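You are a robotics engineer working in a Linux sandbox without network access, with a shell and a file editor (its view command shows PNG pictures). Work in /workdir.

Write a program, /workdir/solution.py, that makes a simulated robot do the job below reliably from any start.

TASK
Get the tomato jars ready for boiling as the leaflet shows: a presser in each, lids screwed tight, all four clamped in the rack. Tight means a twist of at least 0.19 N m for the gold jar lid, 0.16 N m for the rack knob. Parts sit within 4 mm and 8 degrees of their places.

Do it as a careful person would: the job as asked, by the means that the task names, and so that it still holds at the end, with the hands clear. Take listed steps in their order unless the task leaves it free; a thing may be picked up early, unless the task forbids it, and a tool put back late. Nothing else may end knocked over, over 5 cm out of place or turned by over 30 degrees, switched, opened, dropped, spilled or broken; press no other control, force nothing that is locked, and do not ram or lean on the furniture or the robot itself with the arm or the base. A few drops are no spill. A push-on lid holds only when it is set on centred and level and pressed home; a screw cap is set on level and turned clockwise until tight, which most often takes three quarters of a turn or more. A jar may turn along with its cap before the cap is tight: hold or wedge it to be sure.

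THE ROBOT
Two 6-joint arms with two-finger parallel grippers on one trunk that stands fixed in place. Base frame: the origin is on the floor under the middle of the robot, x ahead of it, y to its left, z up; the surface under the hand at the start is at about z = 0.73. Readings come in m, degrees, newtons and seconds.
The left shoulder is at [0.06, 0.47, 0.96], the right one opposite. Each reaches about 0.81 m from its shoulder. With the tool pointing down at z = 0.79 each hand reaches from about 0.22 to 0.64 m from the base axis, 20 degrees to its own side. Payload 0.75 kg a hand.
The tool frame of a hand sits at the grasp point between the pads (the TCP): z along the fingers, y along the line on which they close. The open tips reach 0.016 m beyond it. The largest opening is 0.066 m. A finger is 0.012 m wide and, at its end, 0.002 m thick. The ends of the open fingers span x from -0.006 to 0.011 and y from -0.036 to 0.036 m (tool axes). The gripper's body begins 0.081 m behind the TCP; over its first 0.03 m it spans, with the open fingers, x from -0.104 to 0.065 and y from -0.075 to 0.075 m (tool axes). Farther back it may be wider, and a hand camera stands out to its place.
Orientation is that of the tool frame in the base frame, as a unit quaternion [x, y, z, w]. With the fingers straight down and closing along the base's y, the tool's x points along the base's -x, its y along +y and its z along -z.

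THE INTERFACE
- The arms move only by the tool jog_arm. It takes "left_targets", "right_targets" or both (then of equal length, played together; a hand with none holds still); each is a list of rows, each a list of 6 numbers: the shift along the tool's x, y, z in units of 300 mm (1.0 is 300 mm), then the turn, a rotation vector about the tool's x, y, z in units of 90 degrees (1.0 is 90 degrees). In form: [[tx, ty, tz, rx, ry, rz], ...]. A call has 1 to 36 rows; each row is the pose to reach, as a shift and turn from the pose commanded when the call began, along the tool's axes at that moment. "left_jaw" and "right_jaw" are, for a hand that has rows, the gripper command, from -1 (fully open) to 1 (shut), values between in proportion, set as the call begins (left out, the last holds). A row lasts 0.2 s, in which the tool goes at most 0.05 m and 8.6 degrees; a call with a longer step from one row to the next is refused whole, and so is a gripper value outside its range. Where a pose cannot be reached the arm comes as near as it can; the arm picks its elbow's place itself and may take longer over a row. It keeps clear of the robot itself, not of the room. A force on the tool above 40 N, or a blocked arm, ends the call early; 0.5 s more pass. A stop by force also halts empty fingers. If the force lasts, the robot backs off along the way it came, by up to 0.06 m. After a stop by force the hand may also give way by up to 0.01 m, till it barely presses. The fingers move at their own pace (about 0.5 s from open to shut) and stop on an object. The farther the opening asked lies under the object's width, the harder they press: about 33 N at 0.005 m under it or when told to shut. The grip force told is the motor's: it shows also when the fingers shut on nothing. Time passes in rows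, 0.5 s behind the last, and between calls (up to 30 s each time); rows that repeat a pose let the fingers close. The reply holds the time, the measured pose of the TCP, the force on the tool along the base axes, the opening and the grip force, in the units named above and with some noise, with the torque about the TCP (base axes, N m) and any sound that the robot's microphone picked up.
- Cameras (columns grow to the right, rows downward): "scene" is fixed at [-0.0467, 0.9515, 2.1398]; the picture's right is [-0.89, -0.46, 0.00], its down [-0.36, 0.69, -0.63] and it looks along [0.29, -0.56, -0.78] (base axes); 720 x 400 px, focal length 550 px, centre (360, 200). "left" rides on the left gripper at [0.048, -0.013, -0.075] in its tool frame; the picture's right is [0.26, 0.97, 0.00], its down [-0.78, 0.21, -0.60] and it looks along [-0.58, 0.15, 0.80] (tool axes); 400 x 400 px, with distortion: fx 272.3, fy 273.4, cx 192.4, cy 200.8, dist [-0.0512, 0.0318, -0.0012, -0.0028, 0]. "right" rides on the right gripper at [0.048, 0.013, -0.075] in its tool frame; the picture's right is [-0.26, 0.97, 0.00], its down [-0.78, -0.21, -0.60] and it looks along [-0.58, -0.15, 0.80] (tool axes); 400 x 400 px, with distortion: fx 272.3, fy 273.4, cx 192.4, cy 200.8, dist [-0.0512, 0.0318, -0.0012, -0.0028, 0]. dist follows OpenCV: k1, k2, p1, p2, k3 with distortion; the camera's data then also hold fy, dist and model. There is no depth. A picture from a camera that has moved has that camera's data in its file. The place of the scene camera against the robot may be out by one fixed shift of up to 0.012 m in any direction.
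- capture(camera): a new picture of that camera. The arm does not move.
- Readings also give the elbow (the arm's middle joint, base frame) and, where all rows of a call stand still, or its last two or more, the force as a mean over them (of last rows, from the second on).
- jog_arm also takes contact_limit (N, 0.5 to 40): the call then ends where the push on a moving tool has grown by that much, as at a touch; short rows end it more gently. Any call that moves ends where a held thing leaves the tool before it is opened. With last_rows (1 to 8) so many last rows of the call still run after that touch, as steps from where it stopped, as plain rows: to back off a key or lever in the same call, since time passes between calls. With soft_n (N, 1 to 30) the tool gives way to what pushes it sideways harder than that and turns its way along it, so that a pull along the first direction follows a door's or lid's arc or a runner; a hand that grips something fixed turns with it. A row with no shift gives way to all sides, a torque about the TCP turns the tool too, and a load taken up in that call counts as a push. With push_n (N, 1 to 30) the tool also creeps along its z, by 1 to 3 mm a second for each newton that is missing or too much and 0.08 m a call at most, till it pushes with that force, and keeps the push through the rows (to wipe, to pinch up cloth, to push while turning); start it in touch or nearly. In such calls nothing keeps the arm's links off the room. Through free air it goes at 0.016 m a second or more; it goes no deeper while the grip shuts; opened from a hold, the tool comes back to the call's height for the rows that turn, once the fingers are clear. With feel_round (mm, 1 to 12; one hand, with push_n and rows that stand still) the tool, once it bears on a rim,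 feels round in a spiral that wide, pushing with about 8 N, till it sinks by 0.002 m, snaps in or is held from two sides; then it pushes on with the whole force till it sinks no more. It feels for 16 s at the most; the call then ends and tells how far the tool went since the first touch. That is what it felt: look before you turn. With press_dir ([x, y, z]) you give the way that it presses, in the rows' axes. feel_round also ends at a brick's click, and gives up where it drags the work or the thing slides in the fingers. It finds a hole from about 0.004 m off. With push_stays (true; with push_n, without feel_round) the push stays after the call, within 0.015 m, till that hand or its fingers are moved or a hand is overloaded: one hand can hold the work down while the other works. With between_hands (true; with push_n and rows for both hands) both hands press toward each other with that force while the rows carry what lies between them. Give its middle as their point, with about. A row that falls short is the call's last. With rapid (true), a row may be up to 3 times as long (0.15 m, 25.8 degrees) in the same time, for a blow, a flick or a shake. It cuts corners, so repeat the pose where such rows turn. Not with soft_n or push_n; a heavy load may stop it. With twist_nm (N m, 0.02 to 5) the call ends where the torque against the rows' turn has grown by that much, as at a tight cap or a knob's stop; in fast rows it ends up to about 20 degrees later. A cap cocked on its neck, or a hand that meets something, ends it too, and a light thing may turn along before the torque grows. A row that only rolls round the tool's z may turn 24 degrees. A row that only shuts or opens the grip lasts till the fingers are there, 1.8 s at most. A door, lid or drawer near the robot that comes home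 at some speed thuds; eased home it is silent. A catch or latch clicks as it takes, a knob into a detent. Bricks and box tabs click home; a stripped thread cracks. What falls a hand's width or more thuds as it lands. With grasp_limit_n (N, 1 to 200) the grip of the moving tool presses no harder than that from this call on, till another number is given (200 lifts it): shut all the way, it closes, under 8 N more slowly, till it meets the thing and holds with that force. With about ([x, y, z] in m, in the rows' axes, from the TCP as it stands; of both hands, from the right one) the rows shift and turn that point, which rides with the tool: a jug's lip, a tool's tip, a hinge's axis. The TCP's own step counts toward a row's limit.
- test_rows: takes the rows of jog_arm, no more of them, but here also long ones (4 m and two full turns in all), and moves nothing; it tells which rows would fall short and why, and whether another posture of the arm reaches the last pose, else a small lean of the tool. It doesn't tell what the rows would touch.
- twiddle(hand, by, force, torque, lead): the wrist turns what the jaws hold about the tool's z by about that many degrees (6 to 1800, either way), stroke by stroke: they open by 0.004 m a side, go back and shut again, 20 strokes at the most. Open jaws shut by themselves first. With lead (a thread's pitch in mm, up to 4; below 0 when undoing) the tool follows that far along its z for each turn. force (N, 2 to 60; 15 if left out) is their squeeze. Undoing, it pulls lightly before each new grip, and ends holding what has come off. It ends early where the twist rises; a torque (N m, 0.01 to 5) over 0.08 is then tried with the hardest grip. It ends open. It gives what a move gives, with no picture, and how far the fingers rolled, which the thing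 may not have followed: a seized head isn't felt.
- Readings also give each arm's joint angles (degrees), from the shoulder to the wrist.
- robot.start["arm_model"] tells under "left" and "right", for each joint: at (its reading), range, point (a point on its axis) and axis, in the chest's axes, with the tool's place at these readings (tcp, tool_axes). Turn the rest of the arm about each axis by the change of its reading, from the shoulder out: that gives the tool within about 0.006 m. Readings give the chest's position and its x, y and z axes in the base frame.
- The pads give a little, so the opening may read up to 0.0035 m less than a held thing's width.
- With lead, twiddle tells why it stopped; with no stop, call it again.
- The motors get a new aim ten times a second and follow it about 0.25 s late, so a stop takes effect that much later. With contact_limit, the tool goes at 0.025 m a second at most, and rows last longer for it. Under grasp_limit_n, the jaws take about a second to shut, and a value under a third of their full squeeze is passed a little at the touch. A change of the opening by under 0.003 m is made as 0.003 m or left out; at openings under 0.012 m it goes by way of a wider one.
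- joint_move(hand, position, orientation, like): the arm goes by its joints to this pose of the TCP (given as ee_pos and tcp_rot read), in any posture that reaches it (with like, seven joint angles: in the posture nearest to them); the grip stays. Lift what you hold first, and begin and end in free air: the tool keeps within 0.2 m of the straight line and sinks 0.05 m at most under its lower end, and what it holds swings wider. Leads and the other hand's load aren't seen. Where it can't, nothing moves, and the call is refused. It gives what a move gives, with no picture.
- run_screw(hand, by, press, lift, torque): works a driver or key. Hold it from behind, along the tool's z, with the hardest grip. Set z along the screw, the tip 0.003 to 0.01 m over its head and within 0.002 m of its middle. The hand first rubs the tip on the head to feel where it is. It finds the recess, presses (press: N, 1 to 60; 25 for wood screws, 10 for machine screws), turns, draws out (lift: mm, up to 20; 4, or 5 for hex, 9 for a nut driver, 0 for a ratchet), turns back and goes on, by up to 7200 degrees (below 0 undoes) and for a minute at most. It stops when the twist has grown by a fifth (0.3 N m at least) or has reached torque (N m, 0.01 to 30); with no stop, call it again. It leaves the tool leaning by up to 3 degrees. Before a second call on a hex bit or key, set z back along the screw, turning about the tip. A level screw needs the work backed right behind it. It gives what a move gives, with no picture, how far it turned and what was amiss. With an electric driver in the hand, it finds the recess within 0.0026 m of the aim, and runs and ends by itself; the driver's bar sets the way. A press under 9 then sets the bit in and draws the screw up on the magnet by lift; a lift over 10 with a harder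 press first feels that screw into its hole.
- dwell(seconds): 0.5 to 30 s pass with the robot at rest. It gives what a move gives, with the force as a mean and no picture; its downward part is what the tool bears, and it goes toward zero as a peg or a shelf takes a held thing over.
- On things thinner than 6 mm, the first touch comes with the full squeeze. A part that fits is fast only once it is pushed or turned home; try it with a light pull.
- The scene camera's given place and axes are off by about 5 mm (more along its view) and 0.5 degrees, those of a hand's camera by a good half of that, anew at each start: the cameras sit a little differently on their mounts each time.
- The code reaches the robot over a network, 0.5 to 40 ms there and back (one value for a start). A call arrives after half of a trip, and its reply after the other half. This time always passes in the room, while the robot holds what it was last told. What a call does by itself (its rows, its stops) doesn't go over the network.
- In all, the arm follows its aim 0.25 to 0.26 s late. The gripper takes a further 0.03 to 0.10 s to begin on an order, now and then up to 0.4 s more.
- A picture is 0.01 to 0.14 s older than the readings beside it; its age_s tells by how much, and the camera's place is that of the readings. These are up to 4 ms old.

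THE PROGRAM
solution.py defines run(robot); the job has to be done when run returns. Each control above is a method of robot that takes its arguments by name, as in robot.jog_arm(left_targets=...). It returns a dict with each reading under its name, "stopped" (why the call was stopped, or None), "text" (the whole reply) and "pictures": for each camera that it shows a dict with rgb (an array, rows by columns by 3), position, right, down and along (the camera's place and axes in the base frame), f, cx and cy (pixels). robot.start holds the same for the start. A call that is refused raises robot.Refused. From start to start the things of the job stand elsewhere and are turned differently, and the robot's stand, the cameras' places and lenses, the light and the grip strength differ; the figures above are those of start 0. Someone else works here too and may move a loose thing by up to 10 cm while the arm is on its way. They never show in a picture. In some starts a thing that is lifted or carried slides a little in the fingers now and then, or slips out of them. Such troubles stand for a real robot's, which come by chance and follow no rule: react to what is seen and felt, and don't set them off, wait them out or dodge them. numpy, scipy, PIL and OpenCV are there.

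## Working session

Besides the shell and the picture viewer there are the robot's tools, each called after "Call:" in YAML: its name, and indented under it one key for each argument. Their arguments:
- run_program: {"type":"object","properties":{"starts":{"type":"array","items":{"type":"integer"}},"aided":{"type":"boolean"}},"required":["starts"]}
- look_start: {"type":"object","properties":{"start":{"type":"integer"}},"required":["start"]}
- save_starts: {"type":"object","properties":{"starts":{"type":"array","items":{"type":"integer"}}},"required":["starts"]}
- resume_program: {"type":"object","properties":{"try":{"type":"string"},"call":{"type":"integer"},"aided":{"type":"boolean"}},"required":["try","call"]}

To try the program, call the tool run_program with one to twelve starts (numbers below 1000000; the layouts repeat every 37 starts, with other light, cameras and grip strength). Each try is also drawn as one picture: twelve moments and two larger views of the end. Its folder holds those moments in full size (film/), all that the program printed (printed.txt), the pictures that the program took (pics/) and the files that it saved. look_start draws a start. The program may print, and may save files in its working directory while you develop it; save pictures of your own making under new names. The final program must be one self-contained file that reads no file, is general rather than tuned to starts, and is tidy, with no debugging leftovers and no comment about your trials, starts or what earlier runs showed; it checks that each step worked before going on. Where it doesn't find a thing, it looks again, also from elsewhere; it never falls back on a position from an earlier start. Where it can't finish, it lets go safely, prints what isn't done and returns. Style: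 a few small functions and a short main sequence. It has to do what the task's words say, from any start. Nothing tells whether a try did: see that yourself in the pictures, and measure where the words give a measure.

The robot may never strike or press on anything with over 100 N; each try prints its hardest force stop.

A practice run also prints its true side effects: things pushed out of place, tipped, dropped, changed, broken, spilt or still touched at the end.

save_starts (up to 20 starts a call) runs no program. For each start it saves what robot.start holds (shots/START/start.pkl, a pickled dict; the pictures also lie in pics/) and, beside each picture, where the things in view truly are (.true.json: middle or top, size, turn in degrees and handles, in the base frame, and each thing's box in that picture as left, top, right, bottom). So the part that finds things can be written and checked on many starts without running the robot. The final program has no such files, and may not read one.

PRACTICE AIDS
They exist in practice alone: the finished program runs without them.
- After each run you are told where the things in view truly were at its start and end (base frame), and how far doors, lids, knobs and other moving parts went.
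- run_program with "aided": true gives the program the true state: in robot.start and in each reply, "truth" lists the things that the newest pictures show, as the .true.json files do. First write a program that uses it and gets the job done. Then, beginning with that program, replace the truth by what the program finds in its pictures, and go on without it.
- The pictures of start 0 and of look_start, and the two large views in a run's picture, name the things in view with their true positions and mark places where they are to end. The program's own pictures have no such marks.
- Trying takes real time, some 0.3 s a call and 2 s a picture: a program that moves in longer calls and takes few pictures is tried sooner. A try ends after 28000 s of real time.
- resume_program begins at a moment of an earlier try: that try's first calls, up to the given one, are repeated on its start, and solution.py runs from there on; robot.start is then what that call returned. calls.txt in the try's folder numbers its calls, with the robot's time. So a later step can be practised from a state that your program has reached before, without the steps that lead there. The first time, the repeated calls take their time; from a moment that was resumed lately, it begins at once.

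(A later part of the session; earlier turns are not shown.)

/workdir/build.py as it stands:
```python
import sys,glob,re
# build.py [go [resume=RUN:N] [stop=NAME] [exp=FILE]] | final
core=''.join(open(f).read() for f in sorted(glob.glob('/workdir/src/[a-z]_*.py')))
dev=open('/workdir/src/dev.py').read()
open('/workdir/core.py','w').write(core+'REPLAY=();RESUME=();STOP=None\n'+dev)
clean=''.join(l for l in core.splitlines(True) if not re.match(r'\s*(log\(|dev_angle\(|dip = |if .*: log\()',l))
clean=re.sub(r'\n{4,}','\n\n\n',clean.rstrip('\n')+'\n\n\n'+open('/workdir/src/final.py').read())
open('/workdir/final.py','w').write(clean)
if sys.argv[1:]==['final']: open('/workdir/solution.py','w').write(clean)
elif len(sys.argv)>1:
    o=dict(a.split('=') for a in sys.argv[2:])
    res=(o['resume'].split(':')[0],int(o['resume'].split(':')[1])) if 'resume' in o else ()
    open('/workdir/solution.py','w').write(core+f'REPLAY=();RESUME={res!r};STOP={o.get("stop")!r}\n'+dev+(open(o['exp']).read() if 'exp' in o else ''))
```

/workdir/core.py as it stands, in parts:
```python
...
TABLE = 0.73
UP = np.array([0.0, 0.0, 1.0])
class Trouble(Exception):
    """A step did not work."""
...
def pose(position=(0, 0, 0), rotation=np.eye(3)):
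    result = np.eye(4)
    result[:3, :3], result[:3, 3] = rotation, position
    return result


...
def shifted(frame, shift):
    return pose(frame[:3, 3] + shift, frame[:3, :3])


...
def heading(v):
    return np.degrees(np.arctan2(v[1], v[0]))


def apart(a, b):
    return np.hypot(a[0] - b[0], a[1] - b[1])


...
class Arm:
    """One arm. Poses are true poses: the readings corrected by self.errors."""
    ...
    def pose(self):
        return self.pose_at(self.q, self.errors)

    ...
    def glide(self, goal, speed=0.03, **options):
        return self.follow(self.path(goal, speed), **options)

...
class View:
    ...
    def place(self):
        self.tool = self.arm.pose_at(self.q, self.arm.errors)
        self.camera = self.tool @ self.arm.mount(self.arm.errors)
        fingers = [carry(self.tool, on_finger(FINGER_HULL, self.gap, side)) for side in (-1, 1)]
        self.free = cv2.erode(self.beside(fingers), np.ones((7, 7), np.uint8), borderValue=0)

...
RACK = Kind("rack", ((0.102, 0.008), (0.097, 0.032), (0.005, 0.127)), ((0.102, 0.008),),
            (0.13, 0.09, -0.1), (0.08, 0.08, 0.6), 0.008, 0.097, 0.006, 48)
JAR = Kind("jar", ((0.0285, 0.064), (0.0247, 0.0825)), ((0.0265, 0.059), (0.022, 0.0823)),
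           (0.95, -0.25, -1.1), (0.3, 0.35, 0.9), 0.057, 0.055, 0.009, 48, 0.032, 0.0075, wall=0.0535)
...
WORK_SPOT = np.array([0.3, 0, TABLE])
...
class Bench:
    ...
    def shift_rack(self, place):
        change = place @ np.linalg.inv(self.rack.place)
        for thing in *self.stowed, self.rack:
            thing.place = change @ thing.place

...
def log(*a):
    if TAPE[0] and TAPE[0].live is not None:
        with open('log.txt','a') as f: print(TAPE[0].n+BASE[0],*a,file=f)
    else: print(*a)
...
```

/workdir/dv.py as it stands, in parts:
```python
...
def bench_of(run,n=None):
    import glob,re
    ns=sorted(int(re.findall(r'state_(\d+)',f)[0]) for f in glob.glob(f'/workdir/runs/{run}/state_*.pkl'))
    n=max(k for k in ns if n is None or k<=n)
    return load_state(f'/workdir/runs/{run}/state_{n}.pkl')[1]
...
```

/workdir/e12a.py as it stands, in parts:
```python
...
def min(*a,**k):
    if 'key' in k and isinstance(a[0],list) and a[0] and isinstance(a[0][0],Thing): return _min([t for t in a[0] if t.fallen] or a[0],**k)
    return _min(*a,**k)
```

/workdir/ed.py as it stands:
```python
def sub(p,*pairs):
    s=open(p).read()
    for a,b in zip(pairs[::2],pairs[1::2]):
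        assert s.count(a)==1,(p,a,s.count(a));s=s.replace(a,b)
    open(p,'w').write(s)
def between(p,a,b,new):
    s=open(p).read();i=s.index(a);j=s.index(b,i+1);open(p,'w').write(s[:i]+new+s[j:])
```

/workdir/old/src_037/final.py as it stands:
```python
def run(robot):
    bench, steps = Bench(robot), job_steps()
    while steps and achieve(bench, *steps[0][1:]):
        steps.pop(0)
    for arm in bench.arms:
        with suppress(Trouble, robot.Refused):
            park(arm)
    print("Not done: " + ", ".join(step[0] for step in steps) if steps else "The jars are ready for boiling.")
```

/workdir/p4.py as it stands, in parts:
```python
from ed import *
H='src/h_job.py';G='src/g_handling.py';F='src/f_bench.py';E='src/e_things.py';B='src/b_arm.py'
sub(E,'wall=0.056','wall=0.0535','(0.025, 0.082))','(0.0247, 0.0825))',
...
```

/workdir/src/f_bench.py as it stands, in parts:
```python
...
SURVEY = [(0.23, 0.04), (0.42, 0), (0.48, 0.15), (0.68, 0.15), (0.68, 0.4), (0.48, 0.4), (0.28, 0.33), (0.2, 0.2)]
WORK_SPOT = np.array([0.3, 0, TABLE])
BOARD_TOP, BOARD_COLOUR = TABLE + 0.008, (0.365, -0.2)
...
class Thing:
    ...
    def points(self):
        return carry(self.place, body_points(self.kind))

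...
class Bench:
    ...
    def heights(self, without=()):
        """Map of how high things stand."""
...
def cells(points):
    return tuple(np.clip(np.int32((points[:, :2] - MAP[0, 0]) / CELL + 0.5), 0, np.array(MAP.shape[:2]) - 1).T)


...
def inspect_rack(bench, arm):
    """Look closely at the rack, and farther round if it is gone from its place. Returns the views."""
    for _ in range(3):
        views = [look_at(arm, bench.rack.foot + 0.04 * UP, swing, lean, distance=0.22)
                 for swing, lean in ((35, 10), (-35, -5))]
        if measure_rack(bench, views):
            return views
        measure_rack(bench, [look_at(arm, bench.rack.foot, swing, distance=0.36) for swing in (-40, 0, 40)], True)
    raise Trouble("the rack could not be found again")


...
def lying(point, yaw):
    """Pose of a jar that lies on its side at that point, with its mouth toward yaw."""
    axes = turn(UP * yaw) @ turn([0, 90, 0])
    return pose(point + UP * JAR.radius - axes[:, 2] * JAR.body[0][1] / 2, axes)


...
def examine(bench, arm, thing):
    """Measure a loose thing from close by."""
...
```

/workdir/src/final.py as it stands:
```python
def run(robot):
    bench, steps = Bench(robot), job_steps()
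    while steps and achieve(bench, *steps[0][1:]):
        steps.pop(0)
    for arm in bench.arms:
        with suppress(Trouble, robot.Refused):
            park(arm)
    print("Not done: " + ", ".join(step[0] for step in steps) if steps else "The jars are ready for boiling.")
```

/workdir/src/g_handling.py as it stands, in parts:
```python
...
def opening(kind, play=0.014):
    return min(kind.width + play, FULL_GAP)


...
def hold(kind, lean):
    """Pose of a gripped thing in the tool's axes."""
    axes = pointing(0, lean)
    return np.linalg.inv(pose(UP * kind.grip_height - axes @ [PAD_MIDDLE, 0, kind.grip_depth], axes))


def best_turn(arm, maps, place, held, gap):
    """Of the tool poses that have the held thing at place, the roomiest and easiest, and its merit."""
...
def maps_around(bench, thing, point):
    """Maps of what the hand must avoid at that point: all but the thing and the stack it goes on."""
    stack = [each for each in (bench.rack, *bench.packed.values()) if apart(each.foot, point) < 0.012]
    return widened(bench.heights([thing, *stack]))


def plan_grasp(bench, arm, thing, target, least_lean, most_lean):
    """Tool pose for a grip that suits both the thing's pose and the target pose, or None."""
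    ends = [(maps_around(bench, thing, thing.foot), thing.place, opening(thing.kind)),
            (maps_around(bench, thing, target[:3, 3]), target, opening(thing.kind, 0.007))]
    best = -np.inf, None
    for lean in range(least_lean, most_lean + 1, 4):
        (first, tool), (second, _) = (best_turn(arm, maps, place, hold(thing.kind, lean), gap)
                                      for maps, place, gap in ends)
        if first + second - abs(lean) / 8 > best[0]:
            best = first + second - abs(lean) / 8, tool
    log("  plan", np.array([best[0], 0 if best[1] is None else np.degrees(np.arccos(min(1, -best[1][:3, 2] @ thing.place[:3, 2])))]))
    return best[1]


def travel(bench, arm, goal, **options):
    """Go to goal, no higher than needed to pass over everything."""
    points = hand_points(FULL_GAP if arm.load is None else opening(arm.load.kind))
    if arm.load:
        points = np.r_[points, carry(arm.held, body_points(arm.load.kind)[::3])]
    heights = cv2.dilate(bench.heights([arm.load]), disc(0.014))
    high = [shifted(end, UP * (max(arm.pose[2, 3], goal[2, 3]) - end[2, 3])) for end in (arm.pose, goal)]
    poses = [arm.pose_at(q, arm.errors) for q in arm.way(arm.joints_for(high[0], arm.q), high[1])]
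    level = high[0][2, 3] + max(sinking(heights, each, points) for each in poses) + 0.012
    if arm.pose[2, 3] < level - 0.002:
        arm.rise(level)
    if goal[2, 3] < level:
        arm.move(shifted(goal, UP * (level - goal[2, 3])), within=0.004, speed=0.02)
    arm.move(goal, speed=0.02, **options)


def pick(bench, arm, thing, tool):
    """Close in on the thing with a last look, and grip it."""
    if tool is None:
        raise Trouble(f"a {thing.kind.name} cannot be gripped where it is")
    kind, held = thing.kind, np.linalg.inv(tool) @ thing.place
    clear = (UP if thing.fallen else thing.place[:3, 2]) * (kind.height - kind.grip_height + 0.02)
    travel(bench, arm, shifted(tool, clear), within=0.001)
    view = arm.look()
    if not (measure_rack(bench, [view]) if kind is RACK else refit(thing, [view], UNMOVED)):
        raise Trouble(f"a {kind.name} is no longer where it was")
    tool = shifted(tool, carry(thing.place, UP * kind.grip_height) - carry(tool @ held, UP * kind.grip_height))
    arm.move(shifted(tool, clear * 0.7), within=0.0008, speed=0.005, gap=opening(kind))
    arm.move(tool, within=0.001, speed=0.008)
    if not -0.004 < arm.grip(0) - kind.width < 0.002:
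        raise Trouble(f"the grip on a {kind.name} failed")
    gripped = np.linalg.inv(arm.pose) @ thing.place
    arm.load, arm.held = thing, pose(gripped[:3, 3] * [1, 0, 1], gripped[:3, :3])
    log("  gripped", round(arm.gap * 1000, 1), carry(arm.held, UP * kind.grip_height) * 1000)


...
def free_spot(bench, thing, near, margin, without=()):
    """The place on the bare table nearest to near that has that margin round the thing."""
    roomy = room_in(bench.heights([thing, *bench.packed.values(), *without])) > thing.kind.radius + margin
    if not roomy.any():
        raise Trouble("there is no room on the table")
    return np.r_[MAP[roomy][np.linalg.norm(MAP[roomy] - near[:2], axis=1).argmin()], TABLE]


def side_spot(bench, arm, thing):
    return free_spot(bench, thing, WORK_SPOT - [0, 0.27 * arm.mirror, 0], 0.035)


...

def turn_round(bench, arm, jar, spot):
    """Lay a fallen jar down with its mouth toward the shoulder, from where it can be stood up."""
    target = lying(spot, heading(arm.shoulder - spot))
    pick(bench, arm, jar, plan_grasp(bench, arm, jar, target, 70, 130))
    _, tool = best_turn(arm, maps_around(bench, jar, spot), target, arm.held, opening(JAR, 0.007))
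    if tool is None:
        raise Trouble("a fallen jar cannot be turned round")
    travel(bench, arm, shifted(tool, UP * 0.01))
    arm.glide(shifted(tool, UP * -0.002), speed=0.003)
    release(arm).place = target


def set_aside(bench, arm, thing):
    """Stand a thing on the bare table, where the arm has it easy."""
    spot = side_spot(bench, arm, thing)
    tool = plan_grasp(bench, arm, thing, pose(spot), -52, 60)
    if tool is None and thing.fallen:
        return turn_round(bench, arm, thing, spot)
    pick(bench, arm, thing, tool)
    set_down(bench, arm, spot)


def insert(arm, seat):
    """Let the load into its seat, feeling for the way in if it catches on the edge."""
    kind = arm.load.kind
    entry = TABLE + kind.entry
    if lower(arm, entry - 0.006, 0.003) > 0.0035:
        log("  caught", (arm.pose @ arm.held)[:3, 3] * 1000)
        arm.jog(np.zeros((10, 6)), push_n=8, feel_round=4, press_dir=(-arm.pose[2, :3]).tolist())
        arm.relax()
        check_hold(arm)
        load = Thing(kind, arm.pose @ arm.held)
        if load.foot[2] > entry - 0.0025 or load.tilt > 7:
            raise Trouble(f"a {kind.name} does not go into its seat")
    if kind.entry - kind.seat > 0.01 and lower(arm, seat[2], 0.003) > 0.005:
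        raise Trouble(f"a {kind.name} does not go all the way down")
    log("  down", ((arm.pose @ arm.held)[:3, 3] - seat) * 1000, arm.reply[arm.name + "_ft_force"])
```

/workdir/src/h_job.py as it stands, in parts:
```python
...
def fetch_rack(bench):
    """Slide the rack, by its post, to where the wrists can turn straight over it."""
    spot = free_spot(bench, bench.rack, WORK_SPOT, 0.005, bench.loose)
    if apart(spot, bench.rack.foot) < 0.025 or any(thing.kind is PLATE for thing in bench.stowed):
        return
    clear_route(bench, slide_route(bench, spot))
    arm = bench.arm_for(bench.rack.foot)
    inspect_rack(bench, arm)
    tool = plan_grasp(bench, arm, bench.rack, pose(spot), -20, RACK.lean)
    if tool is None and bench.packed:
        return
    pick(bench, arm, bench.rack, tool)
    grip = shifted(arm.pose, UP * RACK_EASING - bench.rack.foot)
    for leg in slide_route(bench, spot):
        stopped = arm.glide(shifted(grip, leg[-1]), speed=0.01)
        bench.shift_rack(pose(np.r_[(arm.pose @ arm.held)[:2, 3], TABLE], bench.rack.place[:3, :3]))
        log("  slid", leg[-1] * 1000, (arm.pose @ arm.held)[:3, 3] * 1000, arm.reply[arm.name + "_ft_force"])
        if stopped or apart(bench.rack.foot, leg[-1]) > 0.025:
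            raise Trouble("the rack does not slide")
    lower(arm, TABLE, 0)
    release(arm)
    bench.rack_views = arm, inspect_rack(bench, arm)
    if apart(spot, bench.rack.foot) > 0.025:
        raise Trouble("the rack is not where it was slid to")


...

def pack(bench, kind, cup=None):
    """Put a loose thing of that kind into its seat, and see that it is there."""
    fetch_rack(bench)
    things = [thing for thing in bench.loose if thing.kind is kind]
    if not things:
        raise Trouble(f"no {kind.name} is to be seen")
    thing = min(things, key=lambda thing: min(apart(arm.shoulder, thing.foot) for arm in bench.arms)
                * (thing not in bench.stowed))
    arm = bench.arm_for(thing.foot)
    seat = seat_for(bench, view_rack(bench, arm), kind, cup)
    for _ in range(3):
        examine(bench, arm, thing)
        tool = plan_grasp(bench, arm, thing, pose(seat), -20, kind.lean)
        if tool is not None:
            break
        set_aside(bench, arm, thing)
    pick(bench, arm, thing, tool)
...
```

```bash
cd /workdir && python - <<'E'
from ed import *
sub('src/f_bench.py','WORK_SPOT = np.array([0.3, 0, TABLE])','WORK_SPOT, TURNING_SPOT = np.array([0.3, 0, TABLE]), np.array([0.53, 0, TABLE])')
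sub('src/g_handling.py',
'''def turn_round(bench, arm, jar, spot):
    """Lay a fallen jar down with its mouth toward the shoulder, from where it can be stood up."""
''','''def turn_round(bench, arm, jar):
    """Lay a fallen jar down well out, with its mouth toward the shoulder, where it can be stood up."""
    spot = free_spot(bench, jar, TURNING_SPOT, 0.035)
''','return turn_round(bench, arm, thing, spot)','return turn_round(bench, arm, thing)')
sub('src/h_job.py',
'''    for _ in range(3):
        examine(bench, arm, thing)
        tool = plan_grasp(bench, arm, thing, pose(seat), -20, kind.lean)
        if tool is not None:
            break
        set_aside(bench, arm, thing)
    pick(bench, arm, thing, tool)
''','''    take(bench, arm, thing, seat)
''',
'''def pack(bench, kind, cup=None):''','''def take(bench, arm, thing, seat):
    """Grip a thing so that it can go into that seat; if need be, stand it somewhere else first."""
    for _ in range(4):
        examine(bench, arm, thing)
        tool = None if thing.fallen else plan_grasp(bench, arm, thing, pose(seat), -20, thing.kind.lean)
        if tool is not None:
            return pick(bench, arm, thing, tool)
        set_aside(bench, arm, thing)
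    raise Trouble(f"no grip on a {thing.kind.name} suits its seat")


def pack(bench, kind, cup=None):''')
E
python build.py; cat > t67.py <<'E'
from dv import *
import io,contextlib,sys
b=bench_of(sys.argv[1]);rng=np.random.default_rng(int(sys.argv[2]))
jar=[t for t in b.loose if t.kind is JAR][0]
H=b.heights([jar]);n=0
img=np.uint8(np.clip((H-TABLE)*1800+30,0,255));img=cv2.resize(np.dstack([img]*3),None,fx=2,fy=2,interpolation=cv2.INTER_NEAREST)
while n<60:
    spot=np.array([rng.uniform(.2,.72),rng.uniform(-.05,.52),TABLE]);yaw=rng.uniform(0,360)
    spot[2]=b.ground[cells(spot[None])][0]
    jar.place=lying(spot,yaw)
    if spot[2]>0.74 or np.max(H[cells(jar.points)]-jar.points[:,2])>0.002: continue
    n+=1;res=[]
    for arm in sorted(b.arms,key=lambda a:apart(a.shoulder,jar.foot)):
        with contextlib.redirect_stdout(io.StringIO()):
            s=free_spot(b,jar,TURNING_SPOT,0.035)
            res.append(plan_grasp(b,arm,jar,lying(s,heading(arm.shoulder-s)),70,130) is not None or plan_grasp(b,arm,jar,pose(side_spot(b,arm,jar)),-52,60) is not None)
        if res[-1]: break
    c=(0,255,0) if res[0] else (255,255,0) if res[-1] else (255,0,0)
    p=[tuple(int(2*v[0]) for v in cells(q[None])[::-1]) for q in (jar.foot,jar.face)]
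    cv2.arrowedLine(img,*p,c,2)
cv2.imwrite(f'v/m{sys.argv[2]}.png',img[::-1,::-1,::-1][:,:760])
E
(timeout 570 python t67.py 039_start15 1 & timeout 570 python t67.py 039_start11 2; wait); python -c "
import cv2,numpy as np
cv2.imwrite('/workdir/v/a.png',np.hstack([cv2.imread(f'/workdir/v/m{i}.png') for i in (1,2)]))"
```

```text
(no output)
```

View /workdir/v/a.png

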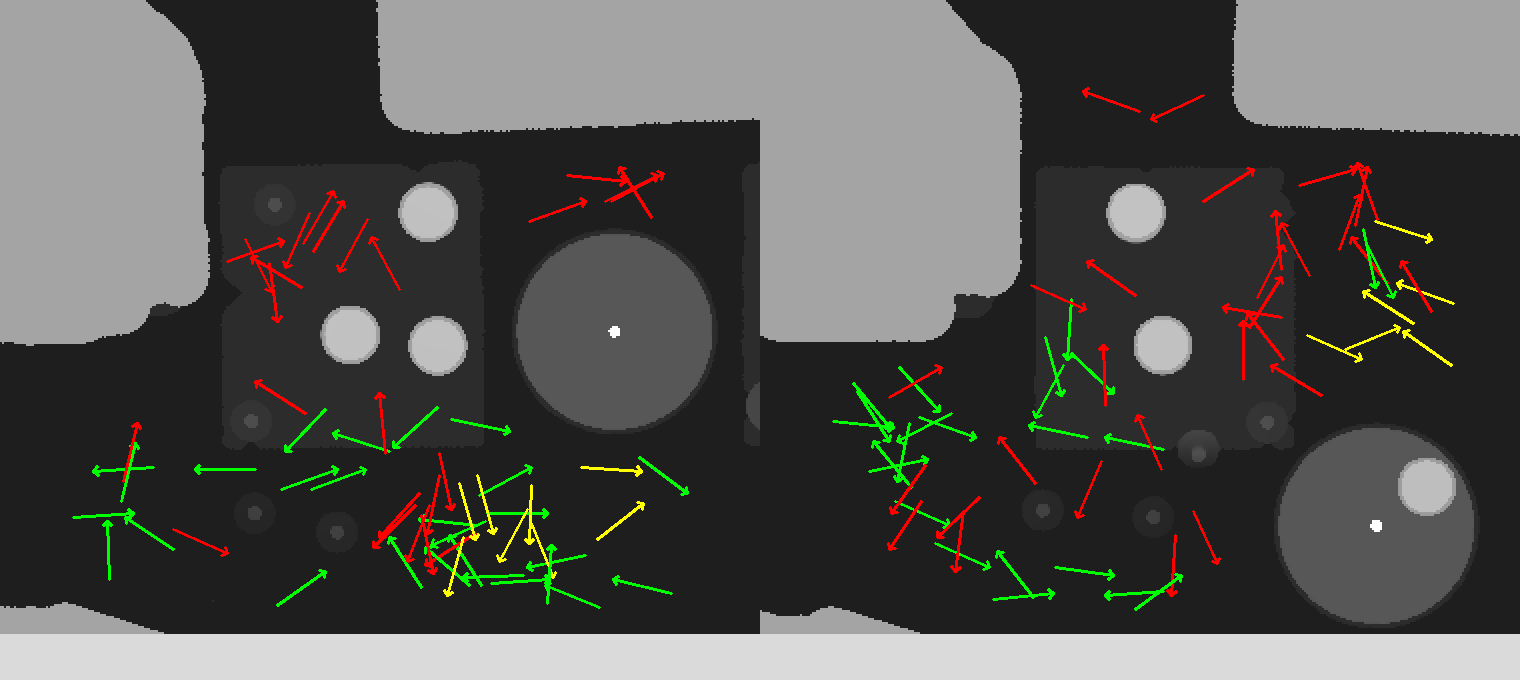

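```bash
cd /workdir && python - <<'E'
from ed import *
between('src/g_handling.py','def plan_grasp(','def travel(','''def plan_grasp(bench, arm, thing, target, leans):
    """Tool pose for a grip that suits both the thing's pose and the target pose, or None."""
    here, there = (maps_around(bench, thing, place[:3, 3]) for place in (thing.place, target))
    kind, best = thing.kind, (-np.inf, None)
    for lean in leans:
        merit, tool = best_turn(arm, here, thing.place, hold(kind, lean), opening(kind))
        if tool is not None:
            merit += best_turn(arm, there, target, hold(kind, lean), opening(kind, 0.007))[0] - abs(lean) / 8
        if merit > best[0]:
            best = merit, tool
    log("  plan", np.array([best[0], 0 if best[1] is None else np.degrees(np.arccos(min(1, -best[1][:3, 2] @ thing.place[:3, 2])))]))
    return best[1]


''')
between('src/g_handling.py','def turn_round(','    _, tool = best_turn(arm, maps_around(bench, jar, spot)','''def turn_round(bench, arm, jar):
    """Lay a fallen jar down well out with its mouth toward the shoulder, where it can be stood up;
    if no grip allows that, lay it crosswise near by."""
    far, near = free_spot(bench, jar, TURNING_SPOT, 0.035), side_spot(bench, arm, jar)
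    for spot, swing in (far, 0), (far, 35), (far, -35), (near, 90), (near, -90):
        target = lying(spot, heading(arm.shoulder - spot) + swing)
        tool = plan_grasp(bench, arm, jar, target, np.r_[-130:-49:10, 50:131:10])
        if tool is not None:
            break
    pick(bench, arm, jar, tool)
''')
sub('src/g_handling.py','pose(spot), -52, 60)','pose(spot), range(-52, 61, 4))')
sub('src/h_job.py','pose(spot), -20, RACK.lean)','pose(spot), range(-20, RACK.lean + 1, 4))',
'''    for _ in range(4):
        examine(bench, arm, thing)
        tool = None if thing.fallen else plan_grasp(bench, arm, thing, pose(seat), -20, thing.kind.lean)
''','''    leans = range(-20, thing.kind.lean + 1, 4)
    for _ in range(4):
        examine(bench, arm, thing)
        tool = None if thing.fallen else plan_grasp(bench, arm, thing, pose(seat), leans)
''')
E
python build.py; cat > t67.py <<'E'
from dv import *
import io,contextlib,sys,time
b=bench_of(sys.argv[1]);rng=np.random.default_rng(int(sys.argv[2]));t0=time.time()
b.shift_rack(pose(WORK_SPOT))
jar=[t for t in b.loose if t.kind is JAR][0]
H=b.heights([jar]);n=0
img=np.uint8(np.clip((H-TABLE)*1800+30,0,255));img=cv2.resize(np.dstack([img]*3),None,fx=2,fy=2,interpolation=cv2.INTER_NEAREST)
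def pick(b,arm,thing,tool):
    if tool is None: raise Trouble('no')
    arm.load,arm.held=thing,np.linalg.inv(tool)@thing.place
core.pick=pick;core.travel=lambda *a,**k:None;Arm.glide=lambda *a,**k:None
def release(arm):
    t,arm.load=arm.load,None;return t
core.release=release
def set_down(b,arm,spot): release(arm).place=pose(spot)
core.set_down=set_down
print(side_spot(b,b.arms[0],jar),free_spot(b,jar,TURNING_SPOT,0.035));R=[]
while time.time()-t0<float(sys.argv[3]):
    spot=np.array([rng.uniform(.2,.68),rng.uniform(-.05,.5),TABLE]);yaw=rng.uniform(0,360)
    spot[2]=b.ground[cells(spot[None])][0]
    jar.place=lying(spot,yaw)
    if spot[2]>0.74 or np.max(H[cells(jar.points)]-jar.points[:,2])>0.002: continue
    p=[tuple(int(2*v[0]) for v in cells(q[None])[::-1]) for q in (jar.foot,jar.face)];P=jar.place;res=[]
    for arm in sorted(b.arms,key=lambda a:apart(a.shoulder,jar.foot)):
        jar.place=P;k=0
        with contextlib.redirect_stdout(io.StringIO()),suppress(Trouble):
            while jar.fallen and k<3: set_aside(b,arm,jar);k+=1
        res.append((not jar.fallen,k))
        if res[-1][0]: break
    R.append(res)
    c=(0,255,0) if res[0][0] else (255,255,0) if res[-1][0] else (255,0,0)
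    cv2.arrowedLine(img,*p,c,2);cv2.putText(img,''.join(str(r[1]) for r in res),p[0],0,.45,(255,255,255))
print(len(R),sum(r[0][0] for r in R),sum(r[-1][0] for r in R))
cv2.imwrite(f'v/m{sys.argv[2]}.png',img[:,480:,::-1])
E
cat > mc.sh <<'E'
export OMP_NUM_THREADS=1 OPENBLAS_NUM_THREADS=1
(timeout 570 python t67.py 039_start15 1 $1 & timeout 570 python t67.py 039_start11 2 $1; wait); python -c "
import cv2,numpy as np
cv2.imwrite('/workdir/v/a.png',np.hstack([cv2.imread(f'/workdir/v/m{i}.png') for i in (1,2)]))"
E
bash mc.sh 300
```

```text
[0.25 0.16 0.73] [0.53 0.   0.73]
44 34 35
[0.31 0.2  0.73] [0.53 0.   0.73]
59 51 54
```

View /workdir/v/a.png

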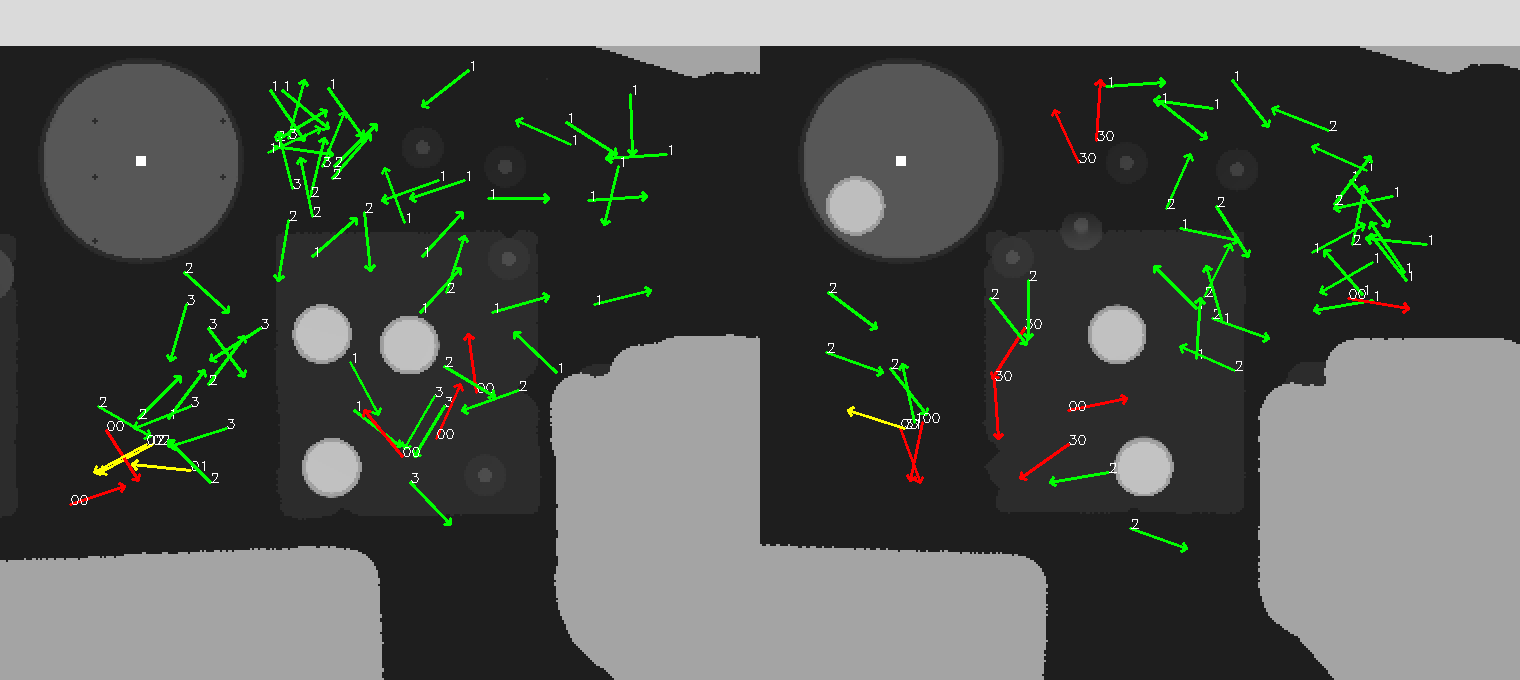

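```bash
cd /workdir && python - <<'E'
from ed import *
between('src/g_handling.py','def turn_round(','def insert(','''def lay_down(bench, arm, target):
    _, tool = best_turn(arm, maps_around(bench, arm.load, target[:3, 3]), target, arm.held, opening(JAR, 0.007))
    if tool is None:
        raise Trouble("a fallen jar cannot be turned round")
    travel(bench, arm, shifted(tool, UP * 0.01))
    arm.glide(shifted(tool, UP * -0.002), speed=0.003)
    release(arm).place = target


def set_aside(bench, arm, thing):
    """Stand a thing on the bare table, where the arm has it easy. A fallen jar that no grip
    can stand up is laid down another way round instead."""
    near, far = side_spot(bench, arm, thing), free_spot(bench, thing, FAR_SPOT, 0.035)
    for spot in near, far:
        tool = plan_grasp(bench, arm, thing, pose(spot), range(-52, 61, 4))
        if tool is not None:
            pick(bench, arm, thing, tool)
            return set_down(bench, arm, spot)
    for spot, swing in ((far, 0), (far, 35), (far, -35), (near, -90), (near, 90)) if thing.fallen else ():
        target = lying(spot, heading(arm.shoulder - spot) + swing)
        tool = plan_grasp(bench, arm, thing, target, np.r_[-130:-49:10, 50:131:10])
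        if tool is not None:
            pick(bench, arm, thing, tool)
            return lay_down(bench, arm, target)
    raise Trouble(f"a {thing.kind.name} cannot be gripped where it is")


''')
sub('src/f_bench.py','TURNING_SPOT','FAR_SPOT')
sub('src/g_handling.py','''    if tool is None:
        raise Trouble(f"a {thing.kind.name} cannot be gripped where it is")
    kind, held''','''    kind, held''')
sub('src/h_job.py','''    if tool is None and bench.packed:
        return
''','''    if tool is None:
        if bench.packed:
            return
        raise Trouble("the rack cannot be gripped where it is")
''','''    thing = min(things, key=lambda thing: min(apart(arm.shoulder, thing.foot) for arm in bench.arms)
                * (thing not in bench.stowed))
''','''    thing = min(things, key=lambda thing: (thing not in bench.stowed, thing.fallen,
                                           min(apart(arm.shoulder, thing.foot) for arm in bench.arms)))
''')
E
python build.py; bash mc.sh 400
```

```text
Traceback (most recent call last):
  File "/workdir/t67.py", line 17, in <module>
    print(side_spot(b,b.arms[0],jar),free_spot(b,jar,TURNING_SPOT,0.035));R=[]
                                                     ^^^^^^^^^^^^
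NameError: name 'TURNING_SPOT' is not defined
Traceback (most recent call last):
  File "/workdir/t67.py", line 17, in <module>
    print(side_spot(b,b.arms[0],jar),free_spot(b,jar,TURNING_SPOT,0.035));R=[]
                                                     ^^^^^^^^^^^^
NameError: name 'TURNING_SPOT' is not defined
```

View /workdir/v/a.png

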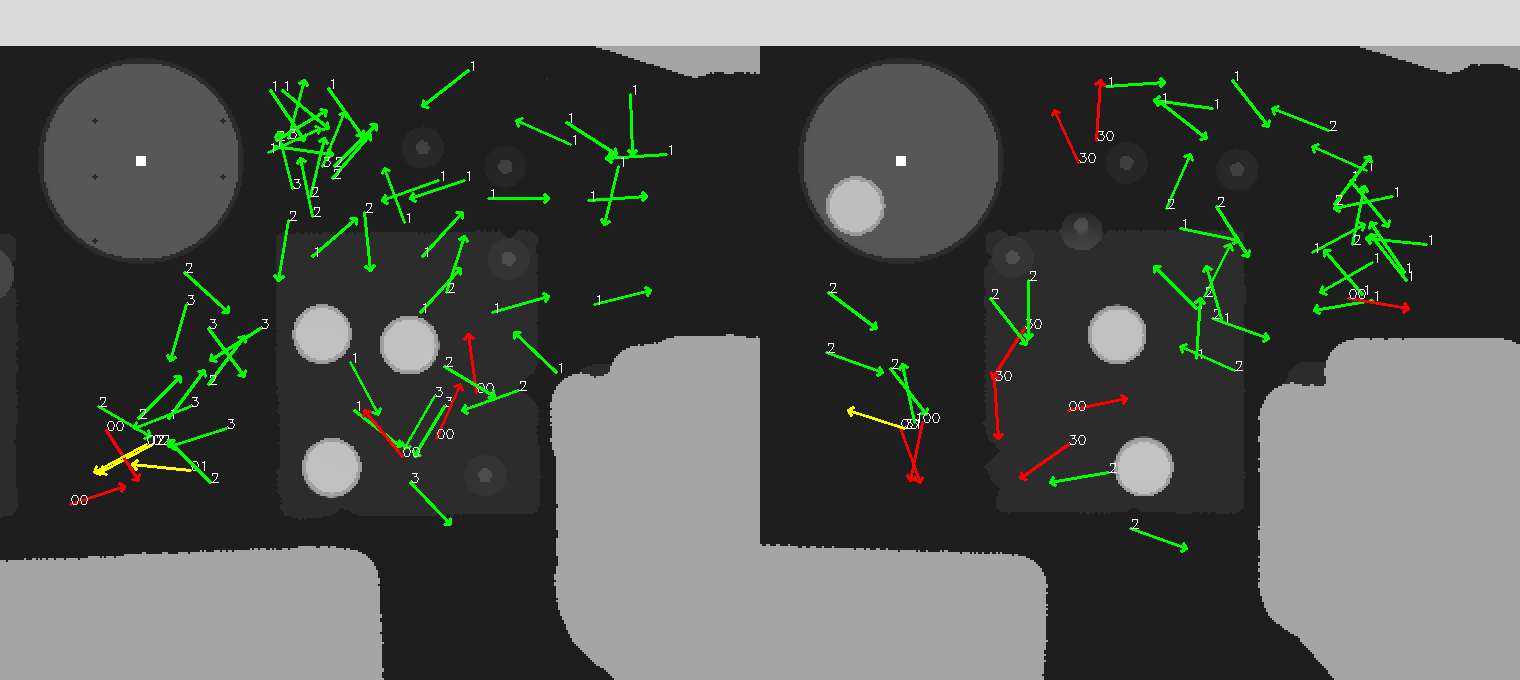

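```bash
cd /workdir && sed -i 's/TURNING_SPOT/FAR_SPOT/; s/^print(len(R)/print([r for r in R if not r[0][0]],len(R)/' t67.py && bash mc.sh 400
```

```text
[0.25 0.16 0.73] [0.53 0.   0.73]
[[(False, 0), (False, 0)], [(False, 0), (True, 3)], [(False, 0), (False, 0)], [(False, 0), (False, 0)], [(False, 0), (False, 0)]] 58 53 54
[0.31 0.2  0.73] [0.53 0.   0.73]
[[(False, 0), (True, 2)], [(False, 0), (False, 0)], [(False, 0), (True, 1)], [(False, 0), (False, 0)], [(False, 0), (False, 0)], [(False, 0), (False, 0)], [(False, 0), (False, 0)], [(False, 0), (True, 2)], [(False, 0), (False, 0)]] 72 63 66
```

```bash
cd /workdir && python build.py go && python -m pyflakes solution.py 2>/dev/null | head; df -h /workdir | tail -1; du -sh runs
```

```text
/dev/vda        252G  6.3G   75G   8% /
4.8G	runs
```

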